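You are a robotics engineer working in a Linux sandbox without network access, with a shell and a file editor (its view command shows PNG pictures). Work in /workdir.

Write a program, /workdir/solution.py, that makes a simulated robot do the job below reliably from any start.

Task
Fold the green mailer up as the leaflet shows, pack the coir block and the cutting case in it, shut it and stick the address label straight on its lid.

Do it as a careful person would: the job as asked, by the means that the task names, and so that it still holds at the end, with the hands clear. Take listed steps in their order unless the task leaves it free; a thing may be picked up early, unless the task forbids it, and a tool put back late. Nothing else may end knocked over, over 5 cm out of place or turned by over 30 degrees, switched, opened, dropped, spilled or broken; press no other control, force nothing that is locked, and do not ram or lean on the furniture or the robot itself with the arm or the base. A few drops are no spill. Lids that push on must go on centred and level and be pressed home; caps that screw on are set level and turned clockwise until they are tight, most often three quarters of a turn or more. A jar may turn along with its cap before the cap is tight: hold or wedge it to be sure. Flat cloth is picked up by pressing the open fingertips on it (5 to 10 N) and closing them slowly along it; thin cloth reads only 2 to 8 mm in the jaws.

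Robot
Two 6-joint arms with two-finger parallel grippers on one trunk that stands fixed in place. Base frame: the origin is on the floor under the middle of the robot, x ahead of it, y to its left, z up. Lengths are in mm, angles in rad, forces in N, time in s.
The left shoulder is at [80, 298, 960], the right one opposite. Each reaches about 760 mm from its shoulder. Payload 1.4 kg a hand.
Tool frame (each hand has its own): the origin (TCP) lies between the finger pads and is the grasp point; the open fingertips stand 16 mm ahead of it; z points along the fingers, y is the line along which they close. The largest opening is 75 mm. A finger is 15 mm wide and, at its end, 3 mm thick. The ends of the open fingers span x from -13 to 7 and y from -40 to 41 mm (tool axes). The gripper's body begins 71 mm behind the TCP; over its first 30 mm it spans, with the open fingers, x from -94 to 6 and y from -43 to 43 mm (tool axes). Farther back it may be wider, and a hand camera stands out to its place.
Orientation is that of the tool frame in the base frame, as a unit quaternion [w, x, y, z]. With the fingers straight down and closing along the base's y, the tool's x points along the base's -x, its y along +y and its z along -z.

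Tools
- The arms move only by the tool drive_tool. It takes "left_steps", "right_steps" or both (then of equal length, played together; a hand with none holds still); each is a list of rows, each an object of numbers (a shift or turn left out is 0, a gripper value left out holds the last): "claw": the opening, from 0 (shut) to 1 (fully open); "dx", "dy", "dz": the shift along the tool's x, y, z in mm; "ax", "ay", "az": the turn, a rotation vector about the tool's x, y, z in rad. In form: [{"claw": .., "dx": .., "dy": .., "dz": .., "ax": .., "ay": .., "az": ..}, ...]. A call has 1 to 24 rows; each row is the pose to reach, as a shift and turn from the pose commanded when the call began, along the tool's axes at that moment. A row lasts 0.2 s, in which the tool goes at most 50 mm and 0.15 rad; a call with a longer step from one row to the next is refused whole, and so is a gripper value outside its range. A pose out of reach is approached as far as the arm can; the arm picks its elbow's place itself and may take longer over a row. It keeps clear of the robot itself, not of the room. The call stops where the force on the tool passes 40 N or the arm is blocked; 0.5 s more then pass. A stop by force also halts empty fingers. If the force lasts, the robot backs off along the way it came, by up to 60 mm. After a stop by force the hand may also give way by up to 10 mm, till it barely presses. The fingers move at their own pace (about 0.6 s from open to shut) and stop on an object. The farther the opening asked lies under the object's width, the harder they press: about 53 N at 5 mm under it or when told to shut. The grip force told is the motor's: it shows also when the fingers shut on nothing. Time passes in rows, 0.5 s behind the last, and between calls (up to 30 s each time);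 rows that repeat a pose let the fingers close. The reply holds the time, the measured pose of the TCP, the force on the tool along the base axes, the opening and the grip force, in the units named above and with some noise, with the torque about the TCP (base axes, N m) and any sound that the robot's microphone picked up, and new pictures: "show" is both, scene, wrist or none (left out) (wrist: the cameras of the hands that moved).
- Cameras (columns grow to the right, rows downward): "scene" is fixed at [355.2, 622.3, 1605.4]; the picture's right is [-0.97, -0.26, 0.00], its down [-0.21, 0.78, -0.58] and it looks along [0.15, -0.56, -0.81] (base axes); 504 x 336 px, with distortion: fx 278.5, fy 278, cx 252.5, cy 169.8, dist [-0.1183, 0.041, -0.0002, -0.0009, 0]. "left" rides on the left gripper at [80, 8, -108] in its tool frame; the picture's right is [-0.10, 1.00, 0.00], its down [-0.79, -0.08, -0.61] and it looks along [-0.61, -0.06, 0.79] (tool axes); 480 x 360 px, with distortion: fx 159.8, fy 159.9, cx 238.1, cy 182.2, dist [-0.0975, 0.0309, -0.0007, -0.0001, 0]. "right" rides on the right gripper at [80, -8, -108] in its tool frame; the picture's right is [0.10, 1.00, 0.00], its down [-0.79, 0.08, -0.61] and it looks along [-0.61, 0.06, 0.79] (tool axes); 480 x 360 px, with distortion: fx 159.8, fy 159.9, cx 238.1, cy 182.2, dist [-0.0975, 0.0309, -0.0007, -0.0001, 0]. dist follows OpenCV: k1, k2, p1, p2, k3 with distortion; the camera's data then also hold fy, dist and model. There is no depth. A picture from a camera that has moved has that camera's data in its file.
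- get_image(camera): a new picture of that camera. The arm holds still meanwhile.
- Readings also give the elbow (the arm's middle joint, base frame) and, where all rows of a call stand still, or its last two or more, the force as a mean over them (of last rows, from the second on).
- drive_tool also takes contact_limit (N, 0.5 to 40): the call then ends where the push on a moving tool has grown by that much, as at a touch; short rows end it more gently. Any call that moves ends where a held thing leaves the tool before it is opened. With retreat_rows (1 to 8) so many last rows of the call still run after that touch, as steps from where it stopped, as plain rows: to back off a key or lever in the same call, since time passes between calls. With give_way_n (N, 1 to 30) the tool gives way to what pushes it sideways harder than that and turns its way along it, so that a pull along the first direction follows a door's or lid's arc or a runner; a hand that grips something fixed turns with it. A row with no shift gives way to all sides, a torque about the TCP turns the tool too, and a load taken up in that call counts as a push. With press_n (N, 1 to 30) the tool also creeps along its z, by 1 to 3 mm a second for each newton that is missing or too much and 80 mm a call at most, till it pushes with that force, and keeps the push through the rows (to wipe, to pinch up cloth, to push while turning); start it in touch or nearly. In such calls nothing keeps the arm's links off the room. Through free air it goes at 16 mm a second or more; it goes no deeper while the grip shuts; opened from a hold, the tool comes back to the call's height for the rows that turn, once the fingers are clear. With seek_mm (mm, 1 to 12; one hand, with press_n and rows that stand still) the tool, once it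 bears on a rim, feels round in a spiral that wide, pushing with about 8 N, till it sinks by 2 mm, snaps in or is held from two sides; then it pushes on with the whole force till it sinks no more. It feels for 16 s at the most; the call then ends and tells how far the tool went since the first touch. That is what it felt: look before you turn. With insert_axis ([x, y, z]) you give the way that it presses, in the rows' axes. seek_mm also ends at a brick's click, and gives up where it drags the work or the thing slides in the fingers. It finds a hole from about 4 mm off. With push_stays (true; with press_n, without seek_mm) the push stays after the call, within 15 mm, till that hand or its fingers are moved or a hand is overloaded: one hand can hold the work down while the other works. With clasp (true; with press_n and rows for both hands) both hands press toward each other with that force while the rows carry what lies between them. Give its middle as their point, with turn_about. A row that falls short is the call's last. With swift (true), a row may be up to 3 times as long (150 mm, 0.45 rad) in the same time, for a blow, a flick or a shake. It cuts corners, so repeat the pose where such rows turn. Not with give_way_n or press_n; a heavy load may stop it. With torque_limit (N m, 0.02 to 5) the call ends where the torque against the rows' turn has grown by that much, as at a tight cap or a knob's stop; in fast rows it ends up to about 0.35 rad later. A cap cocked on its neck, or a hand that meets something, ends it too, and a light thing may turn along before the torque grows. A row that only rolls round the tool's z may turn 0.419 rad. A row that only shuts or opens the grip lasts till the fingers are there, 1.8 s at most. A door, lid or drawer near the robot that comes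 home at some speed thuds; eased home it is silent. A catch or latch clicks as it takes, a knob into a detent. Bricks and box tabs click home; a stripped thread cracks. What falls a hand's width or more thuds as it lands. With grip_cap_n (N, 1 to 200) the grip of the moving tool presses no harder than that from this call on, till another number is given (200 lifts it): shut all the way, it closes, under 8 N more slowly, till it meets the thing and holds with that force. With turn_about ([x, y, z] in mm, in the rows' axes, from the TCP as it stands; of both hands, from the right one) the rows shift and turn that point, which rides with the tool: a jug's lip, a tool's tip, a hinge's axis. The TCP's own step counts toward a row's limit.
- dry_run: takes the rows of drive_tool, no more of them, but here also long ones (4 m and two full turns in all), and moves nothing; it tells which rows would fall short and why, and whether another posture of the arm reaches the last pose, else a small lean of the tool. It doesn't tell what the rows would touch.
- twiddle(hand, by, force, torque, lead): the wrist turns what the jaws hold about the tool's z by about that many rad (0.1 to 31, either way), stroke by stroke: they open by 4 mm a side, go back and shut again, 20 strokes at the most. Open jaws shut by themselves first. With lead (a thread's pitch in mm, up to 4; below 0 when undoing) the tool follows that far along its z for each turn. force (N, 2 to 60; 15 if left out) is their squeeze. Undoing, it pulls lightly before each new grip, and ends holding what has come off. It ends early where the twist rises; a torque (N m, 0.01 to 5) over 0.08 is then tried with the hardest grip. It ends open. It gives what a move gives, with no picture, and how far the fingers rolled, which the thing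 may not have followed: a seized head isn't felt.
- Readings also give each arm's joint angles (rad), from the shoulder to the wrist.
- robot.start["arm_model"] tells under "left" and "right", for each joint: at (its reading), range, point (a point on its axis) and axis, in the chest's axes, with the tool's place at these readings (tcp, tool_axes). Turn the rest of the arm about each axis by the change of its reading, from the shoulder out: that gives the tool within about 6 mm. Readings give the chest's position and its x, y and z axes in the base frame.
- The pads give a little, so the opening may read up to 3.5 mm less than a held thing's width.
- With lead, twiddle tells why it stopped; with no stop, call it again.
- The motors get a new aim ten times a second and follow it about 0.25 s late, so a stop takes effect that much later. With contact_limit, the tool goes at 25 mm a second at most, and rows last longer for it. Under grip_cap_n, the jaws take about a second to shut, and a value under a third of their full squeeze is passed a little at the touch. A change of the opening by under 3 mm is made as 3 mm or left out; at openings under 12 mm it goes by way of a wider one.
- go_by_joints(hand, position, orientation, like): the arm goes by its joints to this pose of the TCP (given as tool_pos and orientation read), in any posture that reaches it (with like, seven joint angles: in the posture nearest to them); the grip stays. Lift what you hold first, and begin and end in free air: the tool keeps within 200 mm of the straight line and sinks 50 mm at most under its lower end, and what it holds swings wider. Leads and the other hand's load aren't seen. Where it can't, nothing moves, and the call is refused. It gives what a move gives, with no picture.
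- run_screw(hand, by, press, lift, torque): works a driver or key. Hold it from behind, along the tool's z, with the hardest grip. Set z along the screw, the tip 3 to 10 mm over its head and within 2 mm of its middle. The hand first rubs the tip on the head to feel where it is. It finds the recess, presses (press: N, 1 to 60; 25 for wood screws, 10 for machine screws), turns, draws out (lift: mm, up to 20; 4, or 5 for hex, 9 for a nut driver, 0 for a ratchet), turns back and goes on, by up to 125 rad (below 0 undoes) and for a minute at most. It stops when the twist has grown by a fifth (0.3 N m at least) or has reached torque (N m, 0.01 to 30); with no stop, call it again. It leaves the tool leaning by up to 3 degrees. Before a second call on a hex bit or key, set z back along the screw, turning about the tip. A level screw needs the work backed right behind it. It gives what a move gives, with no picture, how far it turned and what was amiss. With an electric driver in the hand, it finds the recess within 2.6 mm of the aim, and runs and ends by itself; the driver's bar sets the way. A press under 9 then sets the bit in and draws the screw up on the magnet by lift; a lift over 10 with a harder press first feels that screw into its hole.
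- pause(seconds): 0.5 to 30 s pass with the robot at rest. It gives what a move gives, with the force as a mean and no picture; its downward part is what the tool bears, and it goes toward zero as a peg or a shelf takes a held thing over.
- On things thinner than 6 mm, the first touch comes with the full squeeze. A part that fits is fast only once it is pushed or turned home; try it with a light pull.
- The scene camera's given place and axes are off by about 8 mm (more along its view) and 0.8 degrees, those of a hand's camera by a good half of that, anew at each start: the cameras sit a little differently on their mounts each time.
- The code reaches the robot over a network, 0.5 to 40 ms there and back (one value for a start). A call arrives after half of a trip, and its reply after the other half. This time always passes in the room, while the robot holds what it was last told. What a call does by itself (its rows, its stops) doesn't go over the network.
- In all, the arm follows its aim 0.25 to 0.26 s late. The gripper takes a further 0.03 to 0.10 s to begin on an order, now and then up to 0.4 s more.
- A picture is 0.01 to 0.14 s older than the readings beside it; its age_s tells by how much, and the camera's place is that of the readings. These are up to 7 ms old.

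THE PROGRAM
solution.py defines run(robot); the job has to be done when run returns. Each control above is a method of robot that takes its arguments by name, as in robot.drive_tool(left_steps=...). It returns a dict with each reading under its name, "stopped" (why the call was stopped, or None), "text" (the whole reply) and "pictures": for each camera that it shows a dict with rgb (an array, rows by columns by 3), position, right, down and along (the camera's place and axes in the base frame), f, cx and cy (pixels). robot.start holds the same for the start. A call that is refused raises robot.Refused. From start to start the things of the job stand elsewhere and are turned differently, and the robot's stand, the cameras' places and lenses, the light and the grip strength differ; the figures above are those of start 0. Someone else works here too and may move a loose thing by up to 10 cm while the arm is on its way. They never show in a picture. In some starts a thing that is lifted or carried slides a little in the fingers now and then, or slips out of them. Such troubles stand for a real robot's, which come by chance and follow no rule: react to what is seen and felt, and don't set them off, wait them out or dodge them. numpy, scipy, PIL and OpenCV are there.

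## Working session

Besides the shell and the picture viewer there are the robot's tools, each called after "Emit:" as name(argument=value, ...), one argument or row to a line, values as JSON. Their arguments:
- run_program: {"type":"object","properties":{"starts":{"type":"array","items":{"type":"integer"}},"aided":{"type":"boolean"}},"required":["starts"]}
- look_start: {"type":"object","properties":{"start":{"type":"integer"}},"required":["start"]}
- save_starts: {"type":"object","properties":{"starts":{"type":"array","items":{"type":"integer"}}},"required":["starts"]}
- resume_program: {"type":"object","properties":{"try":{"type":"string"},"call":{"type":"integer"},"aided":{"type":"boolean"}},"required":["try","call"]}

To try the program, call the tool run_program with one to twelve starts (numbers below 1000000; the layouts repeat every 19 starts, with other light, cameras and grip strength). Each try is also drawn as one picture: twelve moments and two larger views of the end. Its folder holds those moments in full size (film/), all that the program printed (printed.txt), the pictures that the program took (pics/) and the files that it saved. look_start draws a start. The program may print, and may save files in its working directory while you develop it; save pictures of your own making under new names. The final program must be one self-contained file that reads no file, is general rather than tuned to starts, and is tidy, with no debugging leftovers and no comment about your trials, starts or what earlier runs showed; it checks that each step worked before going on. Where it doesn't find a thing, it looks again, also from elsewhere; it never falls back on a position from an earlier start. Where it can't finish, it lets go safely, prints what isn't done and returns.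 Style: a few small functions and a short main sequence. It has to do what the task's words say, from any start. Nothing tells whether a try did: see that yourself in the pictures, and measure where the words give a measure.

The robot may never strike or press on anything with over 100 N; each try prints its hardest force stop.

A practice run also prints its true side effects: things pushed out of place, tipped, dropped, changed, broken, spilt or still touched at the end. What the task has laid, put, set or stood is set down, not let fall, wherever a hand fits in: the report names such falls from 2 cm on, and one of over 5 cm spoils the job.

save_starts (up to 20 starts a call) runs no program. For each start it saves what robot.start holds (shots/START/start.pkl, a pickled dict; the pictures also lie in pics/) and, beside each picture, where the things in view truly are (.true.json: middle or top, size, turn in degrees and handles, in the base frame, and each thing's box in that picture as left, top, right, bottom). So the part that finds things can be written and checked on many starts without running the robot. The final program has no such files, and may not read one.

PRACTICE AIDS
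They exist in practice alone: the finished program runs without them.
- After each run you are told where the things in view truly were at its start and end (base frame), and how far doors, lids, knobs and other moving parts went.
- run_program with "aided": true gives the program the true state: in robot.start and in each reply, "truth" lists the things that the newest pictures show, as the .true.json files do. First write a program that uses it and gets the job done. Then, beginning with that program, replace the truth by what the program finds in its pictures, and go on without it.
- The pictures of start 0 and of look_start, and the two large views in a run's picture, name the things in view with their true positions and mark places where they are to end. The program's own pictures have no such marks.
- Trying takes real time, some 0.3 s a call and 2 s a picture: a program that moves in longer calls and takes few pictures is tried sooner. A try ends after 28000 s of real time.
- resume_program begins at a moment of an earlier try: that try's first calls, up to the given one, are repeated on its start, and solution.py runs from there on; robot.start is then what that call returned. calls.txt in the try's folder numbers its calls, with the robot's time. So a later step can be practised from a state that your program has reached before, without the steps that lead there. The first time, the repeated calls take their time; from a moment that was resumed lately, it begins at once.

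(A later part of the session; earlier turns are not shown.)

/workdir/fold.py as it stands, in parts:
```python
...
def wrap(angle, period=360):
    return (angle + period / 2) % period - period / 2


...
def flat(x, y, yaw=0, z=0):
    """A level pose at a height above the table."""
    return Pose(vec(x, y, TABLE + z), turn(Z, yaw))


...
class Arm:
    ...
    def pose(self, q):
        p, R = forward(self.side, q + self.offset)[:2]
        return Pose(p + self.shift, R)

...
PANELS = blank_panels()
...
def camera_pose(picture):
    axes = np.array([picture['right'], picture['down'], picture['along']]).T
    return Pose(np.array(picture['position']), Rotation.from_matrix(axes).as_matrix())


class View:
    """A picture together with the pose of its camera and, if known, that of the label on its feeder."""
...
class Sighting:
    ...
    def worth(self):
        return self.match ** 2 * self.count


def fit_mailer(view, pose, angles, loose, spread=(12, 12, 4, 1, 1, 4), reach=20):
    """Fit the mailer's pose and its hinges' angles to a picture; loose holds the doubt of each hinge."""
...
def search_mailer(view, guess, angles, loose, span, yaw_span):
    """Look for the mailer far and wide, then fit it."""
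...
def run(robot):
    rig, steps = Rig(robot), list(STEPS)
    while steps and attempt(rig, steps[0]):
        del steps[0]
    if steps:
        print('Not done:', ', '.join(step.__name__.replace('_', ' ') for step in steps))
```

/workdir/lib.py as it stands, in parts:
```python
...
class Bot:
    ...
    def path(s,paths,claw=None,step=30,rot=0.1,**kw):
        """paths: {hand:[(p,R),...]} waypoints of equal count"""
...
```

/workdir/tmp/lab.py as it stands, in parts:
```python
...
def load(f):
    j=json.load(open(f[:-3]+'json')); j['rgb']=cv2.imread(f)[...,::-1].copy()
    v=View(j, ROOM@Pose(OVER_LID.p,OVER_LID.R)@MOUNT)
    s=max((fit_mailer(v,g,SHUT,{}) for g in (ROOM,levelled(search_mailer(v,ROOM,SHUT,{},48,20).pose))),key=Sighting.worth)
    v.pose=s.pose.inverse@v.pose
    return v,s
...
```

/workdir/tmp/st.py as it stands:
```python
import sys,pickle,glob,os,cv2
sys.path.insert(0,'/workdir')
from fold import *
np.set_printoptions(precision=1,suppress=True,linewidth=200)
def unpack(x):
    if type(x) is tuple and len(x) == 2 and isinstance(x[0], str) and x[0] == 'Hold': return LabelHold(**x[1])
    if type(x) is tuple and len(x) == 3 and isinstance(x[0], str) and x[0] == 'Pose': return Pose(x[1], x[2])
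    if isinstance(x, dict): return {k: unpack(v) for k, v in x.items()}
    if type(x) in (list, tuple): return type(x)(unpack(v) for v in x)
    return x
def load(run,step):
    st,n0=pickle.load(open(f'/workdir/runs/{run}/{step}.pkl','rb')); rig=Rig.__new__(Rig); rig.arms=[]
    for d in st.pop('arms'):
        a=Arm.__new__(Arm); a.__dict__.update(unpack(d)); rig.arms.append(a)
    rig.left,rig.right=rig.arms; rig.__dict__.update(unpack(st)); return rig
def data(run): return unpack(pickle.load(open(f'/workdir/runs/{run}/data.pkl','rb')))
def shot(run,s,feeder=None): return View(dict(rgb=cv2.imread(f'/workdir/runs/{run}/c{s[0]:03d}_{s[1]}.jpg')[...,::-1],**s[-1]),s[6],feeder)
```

View /workdir/tmp/c.png

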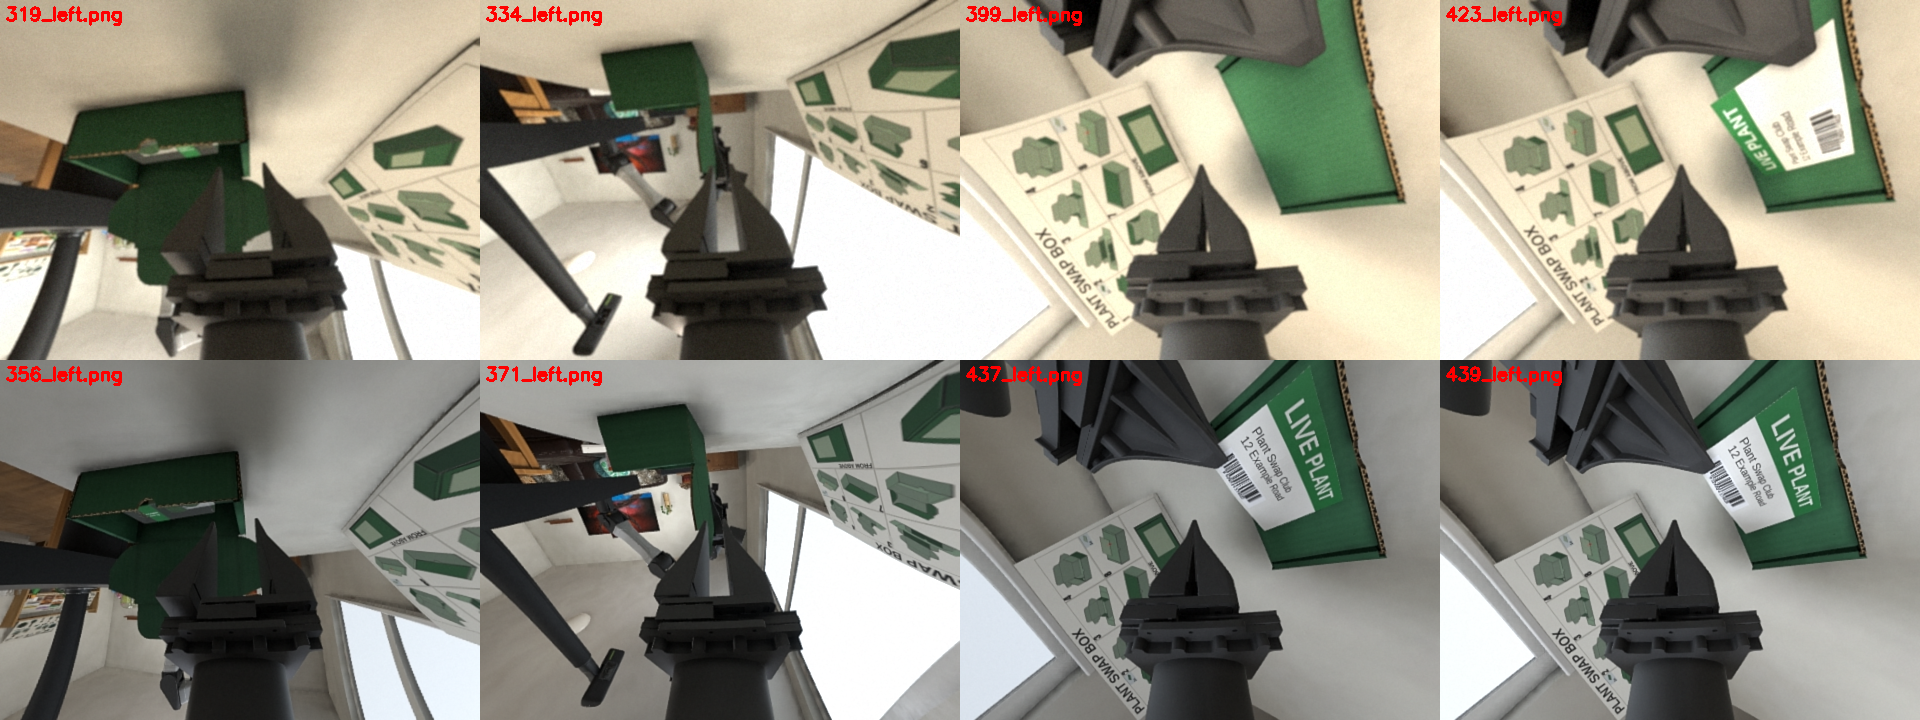

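```bash
cd /workdir && cat src/3_vision.py
```

```text
# ---------------------------------------------------------------- the mailer's shape

def mirrored(half):
    return half + [(u, -v) for u, v in half[::-1]]


def blank_panels():
    """name: (parent, a point on the hinge, the hinge's axis, outline), all as the blank lies flat."""
    panels = {
        'floor': (None, (51.5, 0), (0, 1), mirrored([(-51.5, 95.7), (51.5, 95.7)])),
        'front': ('floor', (-51.5, 0), (0, 1),
                  mirrored([(-98.6, .1), (-103.4, 8.5), (-110, 10.5), (-110, 92.4), (-51.5, 92.4)])),
        'back': ('floor', (51.5, 0), (0, -1), mirrored([(51.5, 92.4), (110.8, 92.4)])),
        'lid': ('back', (110.8, 0), (0, -1), mirrored([(110.8, 85), (210.2, 85)])),
        'flap': ('lid', (210.2, 0), (0, -1), mirrored([(210.2, 80), (241.7, 80), (250.7, 77.6), (258.6, 71), (262.8, 60)]))}
    ear = [(54.5, 92.4), (108, 92.4), (106.3, 116), (92.3, 140), (58, 140), (55, 136)]
    for name, s in (('left ', 1), ('right ', -1)):
        for part, parent, outline in (
                ('front ear', 'front', [(-u, v) for u, v in ear]),
                ('back ear', 'back', ear),
                ('outer', 'floor', [(53, 95.7), (53, 154.8), (-53, 154.8), (-53, 95.7)]),
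                ('top', name + 'outer', [(49.5, 154.8), (49.2, 161.7), (-49.2, 161.7), (-49.5, 154.8)]),
                ('inner', name + 'top', [(49.2, 161.7), (46, 219), (9, 219), (9, 222), (-9, 222), (-9, 219),
                                         (-46, 219), (-49.2, 161.7)]),
                ('wing', 'lid', [(112, 85), (118.6, 103.4), (131.7, 118.3), (154.3, 134.3), (186, 134.3), (203, 85)])):
            panels[name + part] = (parent, (0, s * outline[0][1]), (s, 0), [(u, s * v) for u, v in outline])
    return panels


def panel_map():
    """The number of the panel (from 1) at each millimetre of the flat blank."""
    grid = np.zeros((600, 600), np.uint8)
    for k, panel in enumerate(PANELS.values()):
        cv2.fillPoly(grid, [np.int32((np.array(panel[3])[:, ::-1] + 300) * 16)], k + 1, shift=4)
    return grid


def panel_at(points):
    cells = np.clip(np.rint(points[..., :2]) + 300, 0, 599).astype(int)
    return PANEL_MAP[cells[..., 0], cells[..., 1]].astype(int) - 1


def panel_rims():
    """Points round each panel, their outward normals and their panel's number."""
    rims = []
    for k, panel in enumerate(PANELS.values()):
        corners = np.array(panel[3], np.float32)
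        hand = np.sign(cv2.contourArea(corners, True))
        for a, b in zip(corners, np.roll(corners, -1, 0)):
            count = int(norm(b - a) / 5)
            rims += [(*(a + (b - a) * (i + .5) / count), 0, *np.cross(unit(vec(*(b - a), 0)), Z * hand), k)
                     for i in range(count)]
    rims = np.array(rims)
    return rims[:, :3], rims[:, 3:6], rims[:, 6].astype(int)


def lineage(name):
    return [name] + lineage(PANELS[name][0]) if name else []


PANELS = blank_panels()
PANEL_MAP = panel_map()
RIM, RIM_OUT, RIM_PANEL = panel_rims()
HINGES = np.array([[(*panel[1], 1.5), (*panel[2], 0)] for panel in PANELS.values()])
CARRIES = np.array([[hinge in lineage(name) for hinge in PANELS] for name in PANELS])
FACES = np.mgrid[-108:263:12, -216:217:12, 1.5:2].reshape(3, -1).T
FACES = FACES[panel_at(FACES) >= 0]


def folded(pose, angles):
    """Shift and turn that take each panel from the flat blank to where it is.

    The floor's angle is that by which it stands off the table, about the back wall's hinge."""
    poses = {None: pose}
    for (name, panel), (point, axis) in zip(PANELS.items(), HINGES):
        R = turn(axis, angles.get(name, 0))
        poses[name] = poses[panel[0]] @ Pose(point - R @ point, R)
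    return np.array([poses[name].p for name in PANELS]), np.array([poses[name].R for name in PANELS])


def each(matrices, vectors):
    return np.einsum('...ij,...j->...i', matrices, vectors)


def card_points(pose, angles, points=FACES):
    shifts, turns = folded(pose, angles)
    panels = panel_at(points)
    return shifts[panels] + each(turns[panels], points)


# ---------------------------------------------------------------- seeing

def camera_pose(picture):
    axes = np.array([picture['right'], picture['down'], picture['along']]).T
    return Pose(np.array(picture['position']), Rotation.from_matrix(axes).as_matrix())


class View:
    """A picture together with the pose of its camera and, if known, that of the label on its feeder."""

    def __init__(self, picture, pose, feeder=None):
        self.rgb = cv2.GaussianBlur(picture['rgb'].astype(np.float32), (0, 0), 0.7)
        self.pose, self.feeder, self.dist = pose, feeder, picture['dist']
        self.focal, self.centre = vec(picture['f'], picture['fy']), vec(picture['cx'], picture['cy'])

    def project(self, points):
        local = self.pose.inverse(points)
        xy = (local[..., :2] / np.maximum(local[..., 2:], 1)).clip(-3, 3)
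        k1, k2, p1, p2, _ = self.dist
        r2 = (xy ** 2).sum(-1, keepdims=True)
        xy = xy * (1 + k1 * r2 + k2 * r2 ** 2 + 2 * (xy @ vec(p2, p1))[..., None]) + r2 * vec(p2, p1)
        return xy * self.focal + self.centre

    def shows(self, pixels):
        return ((pixels > 4) & (pixels < vec(*self.rgb.shape[1::-1]) - 5)).all(-1)

    def unscreened(self, points):
        """Whether the sight lines to some points pass clear of the feeder."""
        if self.feeder is None:
            return True
        lines = self.feeder.inverse(np.linspace(self.pose.p, points, 30))
        return (abs(lines - (36, 0, -35)) > (78, 67, 43)).any(-1).all(0)


def sample(image, pixels):
    return cv2.remap(image, pixels.astype(np.float32), None, cv2.INTER_LINEAR)


def greenness(rgb):
    return (rgb[..., 1] - np.maximum(rgb[..., 0], rgb[..., 2])) / (rgb[..., 1] + 10)


def first_panel(eye, points, shifts, turns):
    """The panel that the sight line through each point meets first, or -1."""
    origins = np.einsum('kij,ki->kj', turns, eye - shifts)[:, None]
    rays = (points - eye) @ turns
    depth = (1.5 - origins[..., 2]) / (rays[..., 2] + 1e-9)
    hit = (depth > 0) & (panel_at(origins + depth[..., None] * rays) == np.arange(len(turns))[:, None])
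    return np.where(hit.any(0), np.where(hit, depth, np.inf).argmin(0), -1)


def silhouette(view, shifts, turns):
    """Points on the mailer's outline as the camera sees it, their panels, pixels and outward directions."""
    eye, turned = view.pose.p, turns[RIM_PANEL]
    middle = shifts[RIM_PANEL] + each(turned, RIM + 1.5 * Z)
    sight, face, out = middle - eye, turned[..., 2], each(turned, RIM_OUT)
    points = middle - 1.5 * face * np.sign((face * sight).sum(1))[:, None]
    across = unit(np.cross(np.cross(face, out), sight))
    across *= np.sign((across * out).sum(1))[:, None]
    pixels, tangent = view.project(points), view.project(points + np.cross(face, out))
    normal = unit((tangent - pixels)[:, ::-1] * vec(1, -1) + 1e-9)
    normal *= np.sign(((view.project(points + across) - pixels) * normal).sum(1))[:, None]
    keep = view.shows(pixels) & (first_panel(eye, middle - 3 * across, shifts, turns) == RIM_PANEL)
    keep &= (first_panel(eye, middle + 4 * across, shifts, turns) < 0) & view.unscreened(points)
    return points[keep], RIM_PANEL[keep], pixels[keep], normal[keep]


def edge_offsets(view, pixels, normal, reach):
    """Pixels along each normal to the nearest step from green to something paler (nan if there is none)."""
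    along = np.arange(-reach - 3, reach + 3.1, 0.5)
    profile = sample(view.rgb, pixels[:, None] + normal[:, None] * along[:, None])
    green, red = greenness(profile), profile[..., 0]
    step = (green[:, :-12] > 0.12) & (green[:, 12:] < 0.08) & (red[:, 12:] > 1.3 * red[:, :-12])
    rise = np.gradient(red, axis=1)
    score = np.where(step, rise[:, 6:-6] / (red[:, 12:] + 1), 0) * np.exp(-(along[6:-6] / (reach + 1)) ** 2)
    best = score.argmax(1) + 6
    before, peak, after = (rise[np.arange(len(best)), best + k] for k in (-1, 0, 1))
    fine = np.clip(0.5 * (before - after) / np.minimum(before - 2 * peak + after, -1e-3), -1, 1)
    return np.where(score.max(1) > 0.02, along[best] + fine / 2, np.nan)


def robust_step(slopes, offsets, change, doubt, trust, scale):
    """The further change of some parameters that explains most of the offsets, and what is left of them."""
    move = np.zeros(len(doubt))
    for _ in range(4):
        weight = trust / (scale ** 2 + (offsets - slopes @ move) ** 2)
        move = np.linalg.solve(slopes.T * weight @ slopes + np.diag(doubt ** -2.0), slopes.T * weight @ offsets - change / doubt ** 2)
    return move, offsets - slopes @ move


@dataclass
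class Sighting:
    pose: Pose
    angles: dict
    match: float                                             # share of the outline that was seen where expected
    count: int

    def worth(self):
        return self.match ** 2 * self.count


def fit_mailer(view, pose, angles, loose, spread=(12, 12, 4, 1, 1, 4), reach=20):
    """Fit the mailer's pose and its hinges' angles to a picture; loose holds the doubt of each hinge."""
    doubt = np.r_[spread, [loose.get(name, 0.01) for name in PANELS]]
    change, now, bent = np.zeros(len(doubt)), pose, angles
    for reach in np.geomspace(reach, 2, 12):
        shifts, turns = folded(now, bent)
        points, panels, pixels, normal = silhouette(view, shifts, turns)
        if len(points) < 20:
            return Sighting(pose, angles, 0, 0)
        offsets = edge_offsets(view, pixels, normal, round(reach))
        pull = np.stack([((view.project(points + d) - pixels) * normal).sum(1) for d in np.eye(3)], 1)
        swings = np.cross(each(turns, HINGES[:, 1]), points[:, None] - shifts - each(turns, HINGES[:, 0]))
        slopes = np.c_[pull, np.radians(np.cross(points - now.p, pull)),
                       np.radians(each(swings, pull)) * CARRIES[panels]]
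        seen = np.isfinite(offsets)
        move, misses = robust_step(slopes[seen], offsets[seen], change, doubt, 0.3, reach / 3)
        change += move
        now = Pose(pose.p + change[:3], turn(change[3:6]) @ pose.R)
        bent = {name: angles.get(name, 0) + extra for name, extra in zip(PANELS, change[6:])}
    count = int((abs(misses) < 1.3).sum())
    hidden = sample(view.rgb, (pixels + 3 * normal)[None])[0].max(1) < 70
    return Sighting(now, bent, count / max((seen | ~hidden).sum(), 1), count)


def best_places(maps, points, guess, span, yaw_span, step, count=1):
    """Level poses about a guess at which the points best cover their score maps: (view, image, weights)."""
    grid = np.mgrid[-span:span + .1:step, -span:span + .1:step, 0:1].reshape(3, -1).T + guess.p
    pitch = np.degrees(step / norm(points[:, :2], axis=1).max()) * 1.5
    yaws = guess.yaw + np.linspace(-yaw_span, yaw_span, 2 * int(np.ceil(yaw_span / pitch)) + 1)
    scores = np.zeros((len(yaws), len(grid)))
    for row, yaw in zip(scores, yaws):
        placed = grid[:, None] + points @ turn(Z, yaw).T
        for view, image, weights in maps:
            row += (sample(image, view.project(placed)).reshape(len(grid), len(points), -1) * weights).sum((1, 2))
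    places = []
    for _ in range(count):
        i, j = np.unravel_index(scores.argmax(), scores.shape)
        places.append((Pose(grid[j], turn(Z, yaws[i])), scores[i, j] / len(points) / len(maps)))
        scores[abs(wrap(yaws - yaws[i])) < 2.5 * pitch] -= 1e6 * (norm(grid - grid[j], axis=1) < 2.5 * step)
    return places


def search_mailer(view, guess, angles, loose, span, yaw_span):
    """Look for the mailer far and wide, then fit it."""
    green = greenness(view.rgb) > 0.12
    image = np.float32(np.where(green, 1, np.where(view.rgb.max(2) < 70, 0, -1)))
    points = card_points(Pose(NIL, np.eye(3)), angles, FACES[::4])
    places = best_places([(view, image, 1)], points, levelled(guess), span, yaw_span, 16, 5)
    fits = [fit_mailer(view, place, angles, loose, (25, 25, 12, 4, 4, 8)) for place, _ in places]
    return max(fits, key=Sighting.worth)


# ---------------------------------------------------------------- the loose things

def pattern(half_size, height, patches):
    """Points over and round a thing, with weights for green, brown and dark; patches say where each colour is."""
    u, v = half_size
    points = np.mgrid[-u - 10:u + 11:4, -v - 10:v + 11:4, height:height + 1].reshape(3, -1).T.astype(float)
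    points[:, :2] -= points[:, :2].mean(0)
    weights = np.zeros_like(points)
    for colour, where in patches.items():
        inside = where(*points[:, :2].T)
        weights[:, colour] = np.where(inside, 1 / inside.mean(), -2 / (1 - inside.mean())) / len(patches)
    return points, weights


GREEN, BROWN, DARK = range(3)
CONTENTS = ('coir block', 'cutting case')
SIZES = {'coir block': (45, 25), 'cutting case': (60, 24), 'label': (35, 50)}
PATTERNS = {
    'coir block': pattern(SIZES['coir block'], 13, {BROWN: lambda u, v: (abs(abs(u) - 35) < 10) & (abs(v) < 25)}),
    'cutting case': pattern(SIZES['cutting case'], 13, {
        GREEN: lambda u, v: (abs(u + 23) < 13) & (abs(v) < 25) | (abs(u - 22) < 28) & (abs(v) < 9)}),
    'packed cutting case': pattern(SIZES['cutting case'], 13, {
        GREEN: lambda u, v: (abs(u + 23) < 13) | (abs(u - 22) < 28) & (abs(v) < 9) | (abs(u) > 60) | (abs(v) > 25)}),
    'label': pattern(SIZES['label'], 0, {
        GREEN: lambda u, v: (abs(u - 24) < 11) & (abs(v) < 50),
        DARK: lambda u, v: (u > 35) | (u > 0) & (abs(v) > 50)}),
    'label on green': pattern(SIZES['label'], 0, {GREEN: lambda u, v: (abs(u + 11) > 24) | (abs(v) > 50)})}
PATTERNS['packed coir block'] = PATTERNS['coir block']


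def colours(view):
    """How green, how brown and how dark each pixel is, from 0 to 1."""
    red, green, _ = np.moveaxis(view.rgb, -1, 0)
    bright, warmth = view.rgb.max(2), (red - green) / (red + 10)
    cast = np.average(warmth, weights=1 + (view.rgb.min(2) > 0.68 * bright) * bright ** 2)
    return np.stack([(greenness(view.rgb) - 0.02) / 0.14, (warmth - cast - 0.08) / 0.16,
                     (0.85 - bright / np.percentile(bright, 85)) / 0.3], -1).clip(0, 1).astype(np.float32)


def search_thing(view, name, guess, span, yaw_span=180):
    """The pose of a thing near a guess, and how well it matches its pattern (up to 1)."""
    points, weights = PATTERNS[name]
    image = colours(view)
    rough = [(view, cv2.GaussianBlur(image, (0, 0), 1.5), weights[::5])]
    fits = []
    for pose, _ in best_places(rough, points[::5], guess, span, yaw_span, 8, 3):
        for step in (3, 1, 0.4):
            (pose, score), = best_places([(view, image, weights)], points, pose, 3 * step, 4 * step, step)
        fits.append((pose, score))
    return max(fits, key=lambda fit: fit[1])


WHITE_RIM = np.array([(u, v, -np.sign(u), 0) for u in (-35, 13) for v in range(-46, 47, 4)] +     # with inward normals
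                     [(u, v, 0, -np.sign(v)) for u in range(-32, 11, 3) for v in (-50, 50)], float)


def fit_label(view, rough, sag):
    """The label's pose by the rim of its white part, or None; from end to end it sags by about an angle."""
    rim, inward = WHITE_RIM[:, :2], WHITE_RIM[:, 2:]
    change, doubt = np.zeros(7), vec(15, 15, 8, 10, 10, 10, 8)

    def placed(change):
        return rough @ Pose(change[:3], turn(change[3:6]))

    def pixels(change, points):
        return view.project(placed(change)(np.c_[points, -np.radians(sag + change[6]) * points[:, 1] ** 2 / 200]))

    for reach in np.geomspace(8, 2, 10):
        now = pixels(change, rim)
        normal = unit((pixels(change, rim + inward[:, ::-1]) - now)[:, ::-1] * vec(1, -1))
        normal *= np.sign(((pixels(change, rim + inward) - now) * normal).sum(1))[:, None]
        offsets = edge_offsets(view, now, normal, round(reach))
        white = sample(view.rgb, (now + normal * (np.nan_to_num(offsets) + 2.5)[:, None])[None])[0].min(1) > 100
        seen = np.isfinite(offsets) & view.shows(now) & white
        slopes = np.stack([((pixels(change + d, rim) - now) * normal).sum(1) for d in np.eye(7)], 1)
        move, misses = robust_step(slopes[seen], offsets[seen], change, doubt, 2, reach / 4)
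        change += move
    return placed(change) if (abs(misses) < 0.8).sum() > 35 else None


def top_points(name, pose):
    u, v = SIZES[name]
    return pose(np.mgrid[-u:u:9j, -v:v:5j, 17:18].reshape(3, -1).T)


def feeder_points(label):
    points = np.mgrid[-35:107:10j, -60:60:9j, -72:0:5j].reshape(3, -1).T
    return label(points[(points[:, 0] > -12) | (points[:, 2] == 0)])


def table_edge(views, frame, length, width):
    """The point along a frame's x at which the brown floor gives way to the pale table, or None."""
    points = frame(np.mgrid[0:length:1.0, -width:width + 1:10, 0:1].transpose(1, 2, 3, 0)[:, :, 0])
    votes = np.zeros(length)
    for view in views:
        pixels = view.project(points)
        green, brown, dark = np.moveaxis(sample(colours(view), pixels), -1, 0)
        pale = 1 - np.maximum.reduce([green, brown, dark])
        usable = view.shows(pixels) & (np.arange(length) < frame.inverse(view.pose.p)[0] + 30)[:, None]
        votes[3:-3] += ((brown * usable)[:-6] * (pale * usable)[6:]).sum(1)
    if votes.max() > 10:
        return frame(X * np.average(np.arange(length), weights=votes * (abs(np.arange(length) - votes.argmax()) < 7)))
```

```bash
cd /workdir && cat devlib.py && cat b && cat chk.py && ls tmp/lab*.py && cat ed.py
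```

```text
# ======== development harness (not part of the final program)
import pickle, sys, time, traceback
np.set_printoptions(precision=1, suppress=True, linewidth=220)
PEND = ['']; RES = ['']; LOG = None; NCALL = [0]; TRUTH = {}; DATA = dict(moves=[], shots=[]); T0 = time.time()
def say(*a): print(*a, file=LOG, flush=True)
def where():
    f = sys._getframe(2); names = []
    while f:
        if f.f_code.co_name not in ('play', 'move', 'go', 'travel_to_joints', '<listcomp>', '_play', 'call', '_call', 'view', 'attempt', '<lambda>'): names.append(f'{f.f_code.co_name}')
        if len(names) == 2: break
        f = f.f_back
    return '<'.join(names)
SHORT = lambda k: k.replace('green mailer ', '').replace('right ', 'R').replace('left ', 'L').replace(' wall', '').replace('wall ', '').replace('front ear', 'fear').replace('back ear', 'bear').replace('tuck ', '').replace('lid wing', 'wing')
def truth_pose(T):
    loc = {'Louter': (0, 95.7, 1, 0), 'Router': (0, -95.7, -1, 0), 'front': (-51.5, 0, 1, -90), 'back': (51.5, 0, -1, -90)}
    ks = [k for k in loc if k in T]
    if not ks: return None
    yaw = np.degrees(np.angle(sum(np.exp(1j * np.radians(bearing(np.array(T[k]['axis']) * loc[k][2]) + loc[k][3])) for k in ks)))
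    c = [np.array(T[k]['pivot']) - turn(Z, yaw) @ vec(*loc[k][:2], 0) for k in ks] + ([np.array(T['green mailer']['centre'])] if 'green mailer' in T else [])
    return flat(*np.mean(c, 0)[:2], yaw)
def truth_text():
    p = truth_pose(TRUTH)
    inside = ''.join(f' {k[:4]}{p.inverse(TRUTH[k]["centre"]).round().astype(int)}' for k in CONTENTS if p and k in TRUTH and norm(p.p - TRUTH[k]['centre']) < 90)
    return inside + ' ' + ' '.join(f'{k}:{t["now"]:.0f}' for k, t in TRUTH.items() if abs(t.get('now', 0)) > 2.5 and not (abs(t['now'] - 89) < 4 and k[1:] in ('outer', 'inner', 'top', 'fear', 'bear'))) + (f' @{p.p[:2].round().astype(int)} {p.yaw:.1f}' if p else '') + (f' tilt {TRUTH["green mailer"]["tilt"]}' if TRUTH.get('green mailer', {}).get('tilt') else '')
_call0, _play0 = Rig.call, Rig.play
def _call(rig, control, **kw):
    if control == 'drive_tool' and any(k in where() for k in CFG.get('show', ())) and not where().startswith('travel'): kw['show'] = 'wrist'
    NCALL[0] += 1; r = _call0(rig, control, **kw)
    if r.get('pictures'): TRUTH.clear(); TRUTH.update({SHORT(t['name']): t for t in r.get('truth', [])})
    extra = [l[:170] for l in r['text'].split('\n') if not l.startswith(('left_', 'right_', 'chest', 'time_s', 'pictures', 'truth')) and 'joints allow' not in l and 'stops so far' not in l and l.strip() not in ('', 'taken')]
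    if extra: say(NCALL[0], '!!', *extra, *([f"{k} {r[k]}" for k in ('left_tool_pos', 'left_contact_force', 'left_joint angles', 'right_tool_pos', 'right_contact_force', 'right_joint angles')] if r.get('stopped') else []))
    PEND[0] = ('| ' + truth_text()) if 'show' in kw and TRUTH else ''
    for cam, pic in (r.get('pictures') or {}).items(): cv2.imwrite(f'c{NCALL[0]:03d}_{cam}.jpg', pic['rgb'][..., ::-1], [1, 97])
    if control == 'get_image' and kw['camera'] != 'scene':
        a = rig.left if kw['camera'] == 'left' else rig.right; DATA['shots'].append((NCALL[0], a.name, a.q, a.drift, truth_pose(TRUTH), dict(TRUTH), a.pose(a.at) @ a.mount, a.frame, dict(rig.angles), where(), {k: v for k, v in r['pictures'][a.name].items() if k in ('f', 'fy', 'cx', 'cy', 'dist')}))
    return r
def _play(rig, plans, **kw):
    _play0(rig, plans, **kw)
    for a in plans:
        DATA['moves'].append((NCALL[0], a.name, a.wanted, a.sent, a.q, a.drift, norm(a.push), where()))
        g, m = a.frame.inverse @ a.pose(a.wanted), a.frame.inverse @ a.pose(a.q)
        if not CFG.get('quiet') or not any(k in where() for k in CFG['quiet']):
            say(NCALL[0], where().split('<')[0], a.name[0], g.p.round().astype(int), 'd', (m.p - g.p).round().astype(int), *(['w', a.width] if abs(a.width - a.gap) > 1.2 else []), PEND[0] if a is list(plans)[-1] else '')
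Rig.call, Rig.play = _call, _play
def run(robot):
    global LOG
    if CFG.get('resume'): robot.start['pictures'] = {k: dict(position=NIL, right=X, down=Y, along=Z) for k in ('left', 'right')}
    LOG = open('log.txt', 'w'); rig = Rig(robot); names = [s.__name__ for s in STEPS]; first = 0
    if CFG.get('resume'):
        f = CFG['resume']
        if not isinstance(f, str): f = min(f, key=lambda f: sum(norm(d['q'] - a.q) for a, d in zip(rig.arms, pickle.load(open(f'/workdir/runs/{f}.pkl', 'rb'))[0]['arms'])))
        RES[0] = f; rig.end = 660; say('resume', f); state, NCALL[0] = pickle.load(open(f'/workdir/runs/{f}.pkl', 'rb')); first = CFG.get('first') or f.split('/')[1].split('-')[0]; first = names.index(first.get(f, f.split('/')[1]) if isinstance(first, dict) else first)
        for a, d in zip(rig.arms, state.pop('arms')): a.__dict__.update(unpack(d))
        a0, d0 = rig.angles, rig.doubts; rig.__dict__.update(unpack(state)); rig.angles, rig.doubts = {**a0, **rig.angles}, {**d0, **rig.doubts}
    try:
        for step in list(STEPS)[first:]:
            state = pack_({k: v for k, v in rig.__dict__.items() if k not in ('robot', 'arms', 'left', 'right', 'heard')}); state['arms'] = [pack_(a.__dict__) for a in rig.arms]
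            pickle.dump((state, NCALL[0]), open(step.__name__ + '.pkl', 'wb')); say('=====', step.__name__, 'call', NCALL[0], f'{time.time() - T0:.0f}s')
            if step.__name__ == CFG.get('stop'): break
            if not attempt(rig, step): say('GAVE UP'); print('GAVE UP', step.__name__); break
    except Exception as e:
        say('FAILED', repr(e)[:300], *[f'{f.name}:{f.lineno}' for f in traceback.extract_tb(e.__traceback__)[1:]]); print('FAILED', step.__name__, repr(e)[:200])
    say('end', NCALL[0], f'{time.time() - T0:.0f}s')
    pickle.dump(pack_(DATA), open('data.pkl', 'wb'))
def pack_(x):
    if isinstance(x, LabelHold): return ('Hold', x.__dict__)
    if isinstance(x, Pose): return ('Pose', x.p, x.R)
    if isinstance(x, dict): return {k: pack_(v) for k, v in x.items()}
    if type(x) in (list, tuple): return type(x)(pack_(v) for v in x)
    return x
def unpack(x):
    if type(x) is tuple and len(x) == 2 and isinstance(x[0], str) and x[0] == 'Hold': return LabelHold(**x[1])
    if type(x) is tuple and len(x) == 3 and isinstance(x[0], str) and x[0] == 'Pose': return Pose(x[1], x[2])
    if isinstance(x, dict): return {k: unpack(v) for k, v in x.items()}
    if type(x) in (list, tuple): return type(x)(unpack(v) for v in x)
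    return x
_solve0 = solve_calibration
def solve_calibration(rig, shots):
    DATA['cal'] = ([[(q, v.pose) for q, v in t] for t in shots], [a.mount for a in rig.arms]); r = _solve0(rig, shots)
    say('cal', [len(s) for s in shots], round(r, 2), rig.left.frame.p, round(rig.left.frame.yaw, 1), truth_text(), *[(a.offset * 1000).round().astype(int) for a in rig.arms], *[a.shift for a in rig.arms]); return r

_look0 = Rig.look
def _look(rig, arm, *a, **k):
    FITS.clear(); view = _look0(rig, arm, *a, **k); SEEN[0] = max(FITS, key=Sighting.worth); len(a) and say('   options', *[f'{x.match:.2f}/{x.count}' for x in FITS[:len(a) + 1]]); f = arm.frame; t = truth_pose(TRUTH)
    say(NCALL[0], 'LOOK', where().split('<')[0], arm.name[0], f'{SEEN[0].match:.2f}/{SEEN[0].count}', (f.p - vec(0, 0, TABLE)).round().astype(int), f'{f.yaw:.1f}', 'tilt', turn_of(levelled(f).R.T @ f.R)[:2], *([] if t is None else ['err', (f.p - t.p)[:2], round(wrap(f.yaw - t.yaw), 1)]),
        *[f'{SHORT(k)}:{v:.0f}/{TRUTH.get(SHORT(k), {}).get("now", np.nan):.0f}'.replace('nan', '?') for k, v in rig.angles.items() if abs(v) > 3 or abs(TRUTH.get(SHORT(k), {}).get('now', 0)) > 3])
    return view
Rig.look = _look
_offset0 = label_offset
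def label_offset(view, frame, hanging=None):
    r = _offset0(view, frame, hanging); t = TRUTH.get("address label"); seen = frame @ r; say("   label offset", r.p[:2], round(r.yaw, 1))
    if t: say('   label seen', seen.p.round(), round(seen.yaw, 1), 'true', t['centre'], t['yaw'], t.get('tilt'), 'box', truth_text())
    return r
SEEN = [None]; FITS = []; _fit0, _search0, _thing0, _spot0 = fit_mailer, search_mailer, search_thing, best_spot
def fit_mailer(*a, **k): SEEN[0] = _fit0(*a, **k); FITS.append(SEEN[0]); return SEEN[0]
def search_mailer(*a, **k):
    old = SEEN[0]; r = _search0(*a, **k); SEEN[0] = r
    if 'look' in where(): say('   searched', round(old.match, 2), old.count, '->', round(r.match, 2), r.count)
    return r
def search_thing(view, name, *a, **k):
    p, s = _thing0(view, name, *a, **k); t = TRUTH.get(name.replace('label', 'address label').replace('packed ', ''))
    say(NCALL[0], 'THING', name, p.p[:2].round(), round(p.yaw), round(s, 2), *(['err', p.p[:2] - t['centre'][:2], round(wrap(p.yaw - t['yaw'], 90), 1)] if t else [])); return p, s
def best_spot(rig, near, *a, **k):
    r = _spot0(rig, near, *a, **k); say('   spot', where(), r.p[:2].round(), round(r.yaw), 'edge', round(rig.edge)); return r
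_plan0 = plan_label
def plan_label(*a): r = _plan0(*a); say('  ', r); return r
_withdraw0 = withdraw
def withdraw(rig):
    e = sys.exc_info()[1]; say('TROUBLE', str(e)[:120], *[f'{f.name}:{f.lineno}' for f in traceback.extract_tb(e.__traceback__)[1:] if f.name[0] != '_']); _withdraw0(rig)
_mt0 = measure_table
def measure_table(rig, views): _mt0(rig, views); say('table', round(rig.edge), round(rig.end))
exec(CFG.get('hack', ''))
#!/bin/bash
# ./b [extra cfg] : dev build with the usual quiet list
/workdir/build "dict(quiet=('travel','survey','rest','stroke','park','settle','pick','bring','set_down'), $1)"
#!/usr/bin/env python3
"""chk.py RUNPREFIX : per try, the last look into the box and the last look at the label -> tmp/c.png"""
import sys, glob, json, cv2, numpy as np
sys.path.insert(0,'/workdir')
from fold import aim, turn, Z, vec
want = turn(Z, 2) @ aim(-30,-20,75) @ vec(-0.61, 0.06, 0.79)
tiles=[]
for run in sorted(glob.glob(f'runs/{sys.argv[1]}_*'), key=lambda r:int(r.split('start')[1])):
    R=sorted(glob.glob(run+'/pics/*_right.json')); L=sorted(glob.glob(run+'/pics/*_left.png'))
    R=[r for r in R[-14:]]
    def d(r):
        j=json.load(open(r)); return np.degrees(np.arccos(np.dot(j['along'],want)/np.linalg.norm(j['along'])/np.linalg.norm(want)))
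    best=min(map(d,R)); r=[x for x in R if d(x)<best+1][-1]
    a=cv2.imread(r[:-4]+'png')[0:230,140:370]; b=cv2.imread(L[-1])[10:240,90:390]
    t=np.hstack([cv2.convertScaleAbs(a,alpha=1.35),b]); cv2.putText(t,run.split('/')[1],(2,12),0,.45,(0,255,255),1); tiles.append(t)
while len(tiles)%3: tiles.append(0*tiles[0])
cv2.imwrite('tmp/c.png',np.vstack([np.hstack(tiles[i:i+3]) for i in range(0,len(tiles),3)]))
tmp/lab.py
tmp/lab2.py
tmp/lab3.py
tmp/lab4.py
tmp/lab6.py
tmp/labz.py
def sub(f,a,b):
    f='/workdir/src/'+[n for n in __import__('os').listdir('/workdir/src') if n.startswith(f)][0]; s=open(f).read(); assert s.count(a)==1,(f,a,s.count(a)); open(f,'w').write(s.replace(a,b,1))
def cut(f,a,b,new):
    f='/workdir/src/'+[n for n in __import__('os').listdir('/workdir/src') if n.startswith(f)][0]; s=open(f).read(); i=s.index(a); j=s.index(b,i+1) if b else len(s); open(f,'w').write(s[:i]+new+s[j:])
```

```bash
cd /workdir && cat tmp/lab6.py | head -50; cat runs/113_start100/pics/437_left.json; ls runs/113_start100
```

```text
from st import *
import st,time,glob
_u=st.unpack
def unp(x):
    if type(x) is tuple and len(x)==2 and isinstance(x[0],str) and x[0]=='Hold': return LabelHold(**x[1])
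    if type(x) is tuple and len(x) == 3 and isinstance(x[0], str) and x[0] == 'Pose': return Pose(x[1], x[2])
    if isinstance(x, dict): return {k: unp(v) for k, v in x.items()}
    if type(x) in (list, tuple): return type(x)(unp(v) for v in x)
    return x
st.unpack=unp
for run,calls,hold in (('086_start1',(378,380,382,384),LabelHold(-1,-15,90,22,0)),('087_start1',(378,380,382),LabelHold(-1,-15,90,38,0)),('088_start2',(330,332),LabelHold(-1,90,-90,45,0))):
    rig=load(run+'/stick_label'); S=shots(run); D=unp(pickle.load(open(f'/workdir/runs/{run}/data.pkl','rb')))
    for c in calls:
        m=[m for m in D['moves'] if m[0]<c and m[1]=='right'][-1]
        hand=rig.right.pose(m[2]); lay=hold.laying(0)
        frame=hand@Pose(lay.p,lay.R).inverse   # label frame if flat at the fingertips' height
        t=S[c]['T']['address label']
        print(run,c,'hand z',hand.p[2].round(),'true',t['centre'],t['yaw'],t.get('tilt'),'flat frame',frame.p.round(),round(frame.yaw,1))
        res=[]
        for a,b in product((0,8,16,24,32,40),(-16,-8,0,8,16)):
            R=turn(Z,hold.heading)@turn(Y,a)@turn(X,b)@turn(Z,-hold.heading)
            exp=frame@Pose(lay.p-R@lay.p,R)
            v=S[c]['view']; old=v.pose
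            v.pose=ROOM@exp.inverse@old; t0=time.time()
            pose,score=search_thing(v,'label on green',ROOM,24,35); v.pose=old
            o=ROOM.inverse@pose; res.append((round(score,2),a,b,o.p[:2].round(),round(o.yaw,1),(exp@o).p.round()))
        for r in sorted(res,key=lambda r:-r[0])[:5]: print('   ',*r)
print(time.time()-t0)
{"position": [460.2, -79.3, 986.2], "right": [-0.7172, 0.4241, -0.5529], "down": [0.219, 0.8904, 0.3989], "along": [0.6615, 0.165, -0.7316], "f": 159.8, "cx": 238.1, "cy": 182.2, "fy": 159.9, "dist": [-0.0975, 0.0309, -0.0007, -0.0001, 0], "model": "radial", "age_s": 0.052}calls.txt
film
film.png
pics
printed.txt
solution.py
```

```bash
cd /workdir && cat > tmp/flip.py <<'E'
import sys, glob, json, cv2, numpy as np
sys.path.insert(0,'/workdir')
from fold import *
import fold
from multiprocessing import Pool
angles={n:90 for n in PANELS}; angles['floor']=0; angles['lid']=91.4; angles['flap']=88; angles['left wing']=103
doubts={n:1 for n in PANELS}; doubts['floor']=.01
def view(f):
    j=json.load(open(f[:-3]+'json')); j['rgb']=cv2.imread(f)[...,::-1]
    return View(j,camera_pose(j)), j
def one(run):
    out=[]
    fs=[f for f in sorted(glob.glob(run+'/pics/*_left.png'))[-12:] if view(f)[1]['along'][0]>.5 and view(f)[1]['along'][2]<-.6 and view(f)[1]['position'][2]>960]
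    # reference: best of wide searches with small yaw span
    best=None
    for f in fs:
        v,j=view(f); s=search_mailer(v,flat(j['position'][0]+25,j['position'][1]+20,0),angles,doubts,64,20)
        if best is None or s.worth()>best.worth(): best=s
    for f in fs:
        v,j=view(f); s=fit_mailer(v,best.pose,angles,doubts)
        t=f'{s.match:.2f}/{s.count}'
        if s.match<.7:
            w=search_mailer(v,best.pose,angles,doubts,112,35); t+=f'[{w.match:.2f}/{w.count} d{norm(w.pose.p-s.pose.p):.0f}]'
        if s.match<.5:
            w=search_mailer(v,best.pose,angles,doubts,200,180); t+=f'[{w.match:.2f}/{w.count} d{norm(w.pose.p-s.pose.p):.0f} y{wrap(w.pose.yaw-s.pose.yaw):.0f}]'
        out.append(t)
    return run.split('/')[1]+' '+'  '.join(out)
if __name__=='__main__':
    with Pool(8) as p:
        for l in p.imap(one, sorted(glob.glob('runs/113_*')+glob.glob('runs/112_*')+glob.glob('runs/109_*'))): print(l,flush=True)
E
nproc; time OMP_NUM_THREADS=1 python3 tmp/flip.py
```

```text
2
109_start63 0.42/14[0.79/11 d103][0.54/13 d147 y163]  0.45/15[0.92/11 d65][0.76/19 d200 y161]  0.41/13[0.81/13 d63][0.58/14 d166 y170]  0.72/83  0.50/61[0.63/61 d1]  0.75/82  0.72/78  0.68/66[0.67/65 d1]
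109_start64 0.00/0[0.75/27 d134][0.85/28 d137 y161]  0.00/0[0.74/35 d141][0.86/30 d135 y160]  0.00/0[0.75/38 d138][0.78/35 d137 y159]  0.00/0[0.83/35 d135][0.92/33 d135 y161]  0.71/91  0.70/89[0.82/87 d1]  0.69/87[0.78/99 d1]  0.79/107
109_start65 0.17/1[0.80/24 d69][0.75/12 d157 y-178]  0.33/2[1.00/15 d39][0.62/18 d37 y171]  0.70/19  0.67/88[0.67/88 d0]  0.67/90[0.68/90 d0]  0.68/91[0.68/91 d0]  0.67/90[0.67/90 d0]  0.73/95
109_start66 0.55/6[0.87/27 d25]  0.42/5[0.83/29 d28][0.85/17 d106 y176]  0.42/5[0.85/28 d22][0.88/21 d99 y179]  0.45/53[0.43/51 d3][0.41/35 d53 y-165]  0.56/65[0.66/80 d1]  0.72/89  0.72/85  0.73/95
109_start67 0.33/6[0.68/21 d54][0.76/19 d167 y162]  0.23/10[0.94/34 d31][0.54/32 d50 y31]  0.30/6[1.00/14 d62][0.84/21 d98 y168]  0.63/80[0.63/80 d0]  0.69/88[0.62/62 d1]  0.67/85[0.66/85 d0]  0.72/95
109_start68 0.28/9[0.89/31 d24][0.65/39 d249 y168]  0.55/6[0.79/26 d20]  0.42/5[0.84/32 d18][0.64/16 d113 y176]  0.50/6[0.83/29 d16]  0.86/84  0.77/95  0.78/90  0.82/112
109_start69 0.22/2[0.89/25 d91][0.77/23 d89 y163]  0.08/1[0.89/25 d80][0.77/23 d85 y162]  0.57/12[0.84/27 d115]  0.66/88[0.67/88 d0]  0.69/93[0.69/93 d0]  0.71/93  0.70/92[0.69/91 d0]  0.74/95
109_start70 0.56/5[0.82/28 d32]  0.47/15[0.94/30 d64][0.66/33 d21 y-164]  0.62/5[0.87/20 d105]  0.72/86  0.78/87  0.73/85  0.73/93
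109_start71 0.60/3[0.77/23 d44]  0.47/16[0.44/36 d94][0.70/32 d58 y-125]  0.60/3[0.88/30 d41]  0.65/65[0.59/72 d0]  0.55/56[0.63/59 d1]  0.72/90  0.77/73
109_start72 0.25/2[1.00/9 d17][0.62/18 d60 y175]  0.20/2[0.76/25 d71][0.39/27 d71 y-159]  0.30/3[0.72/18 d51][0.77/20 d44 y180]  0.53/71[0.59/79 d1]  0.70/92[0.70/92 d0]  0.70/90[0.70/90 d0]  0.92/101
109_start73 0.86/6  0.46/12[0.55/16 d129][0.83/48 d160 y-153]  0.30/9[0.50/15 d127][0.77/47 d160 y-154]  0.71/5  0.69/74[0.69/74 d0]  0.71/83  0.79/81  0.72/91
109_start74 0.57/4[0.91/32 d68]  0.50/3[0.89/33 d59]  0.62/5[0.92/35 d50]  0.50/3[0.95/36 d46]  0.70/86[0.70/86 d0]  0.71/87  0.71/83  0.73/94
112_start75 0.00/0[0.43/16 d100][0.49/19 d97 y175]  0.17/4[0.55/16 d93][0.55/17 d87 y176]  0.12/3[0.43/23 d70][0.44/14 d88 y178]  0.59/71[0.59/71 d0]  0.72/87  0.68/86[0.69/86 d0]  0.71/90  0.66/66[0.74/92 d1]
112_start76 0.20/1[0.73/11 d19][0.45/30 d215 y166]  0.29/2[0.92/12 d19][0.66/19 d136 y169]  0.50/2[0.83/15 d125]  0.67/2[1.00/15 d35]  0.62/68[0.73/70 d1]  0.74/81  0.69/77[0.69/77 d0]  0.68/67[0.73/91 d1]
112_start77 0.50/3[0.79/27 d87]  0.50/3[0.83/29 d105]  0.50/3[0.87/33 d87]  0.50/3[0.85/29 d63]  0.80/82  0.76/84  0.71/65  0.77/75
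112_start78 0.25/3[0.82/27 d30][0.55/16 d78 y174]  0.25/3[0.69/27 d33][0.53/16 d73 y175]  0.25/3[0.80/28 d49][0.56/14 d81 y174]  0.51/67[0.51/67 d0]  0.57/78[0.57/78 d0]  0.68/88[0.68/88 d0]  0.72/93  0.89/124
112_start79 0.22/2[0.82/27 d33][0.69/42 d216 y168]  0.36/4[1.00/15 d6][0.76/19 d149 y169]  0.36/4[0.79/27 d101][0.68/17 d121 y169]  0.36/4[0.79/27 d78][0.78/21 d79 y173]  0.71/89  0.72/89  0.71/85  0.73/96
112_start80 0.30/3[0.67/20 d61][0.67/44 d204 y169]  0.36/4[0.79/26 d55][0.65/22 d63 y177]  0.40/4[0.79/27 d63][0.55/17 d64 y175]  0.27/3[0.81/26 d78][0.71/22 d69 y177]  0.63/64[0.62/64 d0]  0.71/77  0.74/75  0.85/96
112_start81 0.00/0[0.79/22 d66][0.56/24 d192 y173]  0.00/0[0.79/23 d95][0.62/16 d94 y177]  0.00/0[0.69/22 d86][0.59/16 d91 y175]  0.00/0[0.80/24 d72][0.81/22 d86 y-179]  0.58/71[0.56/70 d2]  0.68/81[0.59/69 d2]  0.88/99  0.90/109
112_start95 0.08/3[0.50/31 d40][0.66/19 d142 y168]  0.09/4[0.38/35 d46][0.62/18 d143 y167]  0.07/4[0.30/32 d72][0.43/15 d121 y172]  0.67/88[0.66/87 d0]  0.66/87[0.67/87 d0]  0.69/91[0.70/91 d0]  0.70/91  0.73/95
112_start96 0.43/3[0.94/32 d58][0.52/15 d54 y171]  0.27/3[0.55/33 d63][0.52/16 d52 y171]  0.25/3[0.51/36 d63][0.60/15 d69 y176]  0.67/76[0.67/76 d0]  0.66/86[0.66/86 d0]  0.71/88  0.69/89[0.87/90 d0]  0.72/93
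112_start97 0.30/3[0.67/22 d55][0.59/16 d78 y175]  0.36/4[0.62/21 d47][0.57/17 d74 y175]  0.20/2[0.72/23 d33][0.65/11 d91 y180]  0.67/88[0.65/86 d0]  0.54/68[0.54/68 d0]  0.60/72[0.59/72 d1]  0.71/84  0.70/85[0.70/86 d0]  0.73/95
112_start98 0.27/3[0.85/29 d66][0.59/34 d164 y167]  0.27/3[0.97/36 d99][1.00/20 d138 y168]  0.27/3[0.95/38 d131][0.81/17 d113 y168]  0.27/3[0.89/32 d97][0.83/20 d68 y173]  0.58/73[0.57/73 d1]  0.73/93  0.66/68[0.66/68 d0]  0.96/118
112_start99 0.57/4[0.68/19 d52]  0.07/3[0.29/16 d81][0.31/16 d82 y174]  0.50/4[0.72/23 d54]  0.21/3[0.73/19 d74][0.74/20 d75 y177]  0.73/86  0.71/85  0.73/83  0.73/93
113_start100 0.00/0[0.72/21 d59][0.79/49 d221 y171]  0.00/0[0.76/22 d58][0.58/19 d98 y180]  0.00/0[0.77/24 d79][0.68/19 d119 y-178]  0.00/0[0.81/21 d83][0.88/21 d91 y179]  0.55/68[0.61/72 d2]  0.78/92
113_start116 0.17/1[0.78/18 d41][0.61/39 d162 y167]  0.56/5[0.57/16 d47]  0.33/3[0.59/17 d41][0.61/17 d190 y-169]  0.20/2[0.74/20 d48][0.69/18 d80 y-165]  0.59/54[0.59/54 d1]  0.58/69[0.48/44 d1]  0.71/82  0.88/106
113_start119 0.00/0[0.70/19 d60][0.58/36 d213 y169]  0.00/0[0.59/19 d59][0.54/20 d98 y175]  0.00/0[0.76/22 d49][0.59/19 d99 y174]  0.00/0[0.75/18 d92][0.74/23 d84 y178]  0.62/72[0.62/72 d1]  0.68/80[0.68/80 d0]  0.68/76[0.70/77 d0]  0.73/92
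113_start135 0.02/2[0.20/28 d44][0.17/18 d113 y173]  0.03/3[0.18/25 d38][0.14/16 d74 y176]  0.12/3[0.38/26 d36][0.45/15 d75 y174]  0.33/4[0.81/29 d42][0.59/17 d68 y176]  0.67/84[0.67/84 d0]  0.48/48[0.49/49 d1][0.73/96 d4 y180]
113_start82 0.14/7[0.42/36 d33][0.44/28 d236 y169]  0.12/6[0.47/35 d14][0.42/17 d114 y173]  0.24/8[0.55/37 d20][0.53/17 d123 y173]  0.17/8[0.48/35 d29][0.58/15 d146 y176]  0.68/72[0.55/71 d1]  0.69/86[0.69/86 d0]  0.66/84[0.83/84 d0]  0.66/69[0.73/96 d1]
113_start83 0.00/0[0.69/33 d129][0.85/29 d123 y163]  0.00/0[0.74/23 d123][0.82/27 d128 y161]  0.00/0[0.74/29 d133][0.86/30 d124 y161]  0.00/0[0.73/27 d131][0.87/26 d125 y163]  0.70/86  0.69/85[0.70/85 d0]  0.68/83[0.78/93 d1]  0.90/113
113_start84 0.33/3[0.82/27 d70][0.74/17 d86 y173]  0.25/2[0.85/28 d66][0.62/16 d62 y174]  0.38/3[0.86/30 d83][0.73/19 d52 y178]  0.80/86  0.79/87  0.69/87[0.72/91 d1]  0.74/90  0.69/68[0.72/68 d0]
113_start85 0.43/6[0.89/33 d16][0.75/47 d234 y171]  0.45/5[0.88/28 d25][0.53/16 d106 y175]  0.55/6[0.82/27 d28]  0.42/5[0.81/29 d21][0.73/19 d98 y179]  0.59/78[0.59/78 d0]  0.58/78[0.58/78 d0]  0.60/62[0.63/66 d0]  0.70/71
113_start86 0.27/3[0.76/26 d42][0.70/43 d207 y165]  0.36/4[1.00/18 d18][1.00/19 d133 y169]  0.36/4[0.77/27 d57][1.00/20 d135 y168]  0.27/3[0.88/30 d43][0.80/20 d63 y173]  0.68/91[0.68/91 d0]  0.55/75[0.55/75 d0]  0.68/90[0.68/90 d0]  0.73/95
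113_start87 0.37/10[0.74/25 d42][0.36/18 d131 y168]  0.30/7[0.74/23 d40][0.67/18 d172 y163]  0.21/7[0.51/27 d47][0.62/18 d170 y163]  0.32/8[0.79/22 d45][0.81/21 d94 y169]  0.80/82  0.65/81[0.64/81 d0]  0.69/85[0.71/87 d0]  0.74/94
113_start88 0.43/3[1.00/33 d102][0.64/45 d127 y173]  0.29/2[1.00/32 d88][0.80/20 d69 y177]  0.57/4[0.97/33 d80]  0.77/20  0.63/85[0.63/85 d0]  0.56/75[0.46/48 d1]  0.67/89[0.66/88 d0]  0.75/94
113_start89 0.00/0[0.86/36 d71][0.73/44 d236 y167]  0.00/0[0.86/36 d73][0.76/16 d123 y168]  0.00/0[0.82/37 d74][0.76/16 d123 y168]  0.00/0[0.80/36 d67][0.92/22 d100 y174]  0.81/104  0.67/68[0.82/103 d1]  0.87/90  0.64/65[0.95/94 d1]
real	1m42.894s
user	3m13.841s
sys	0m9.200s
```

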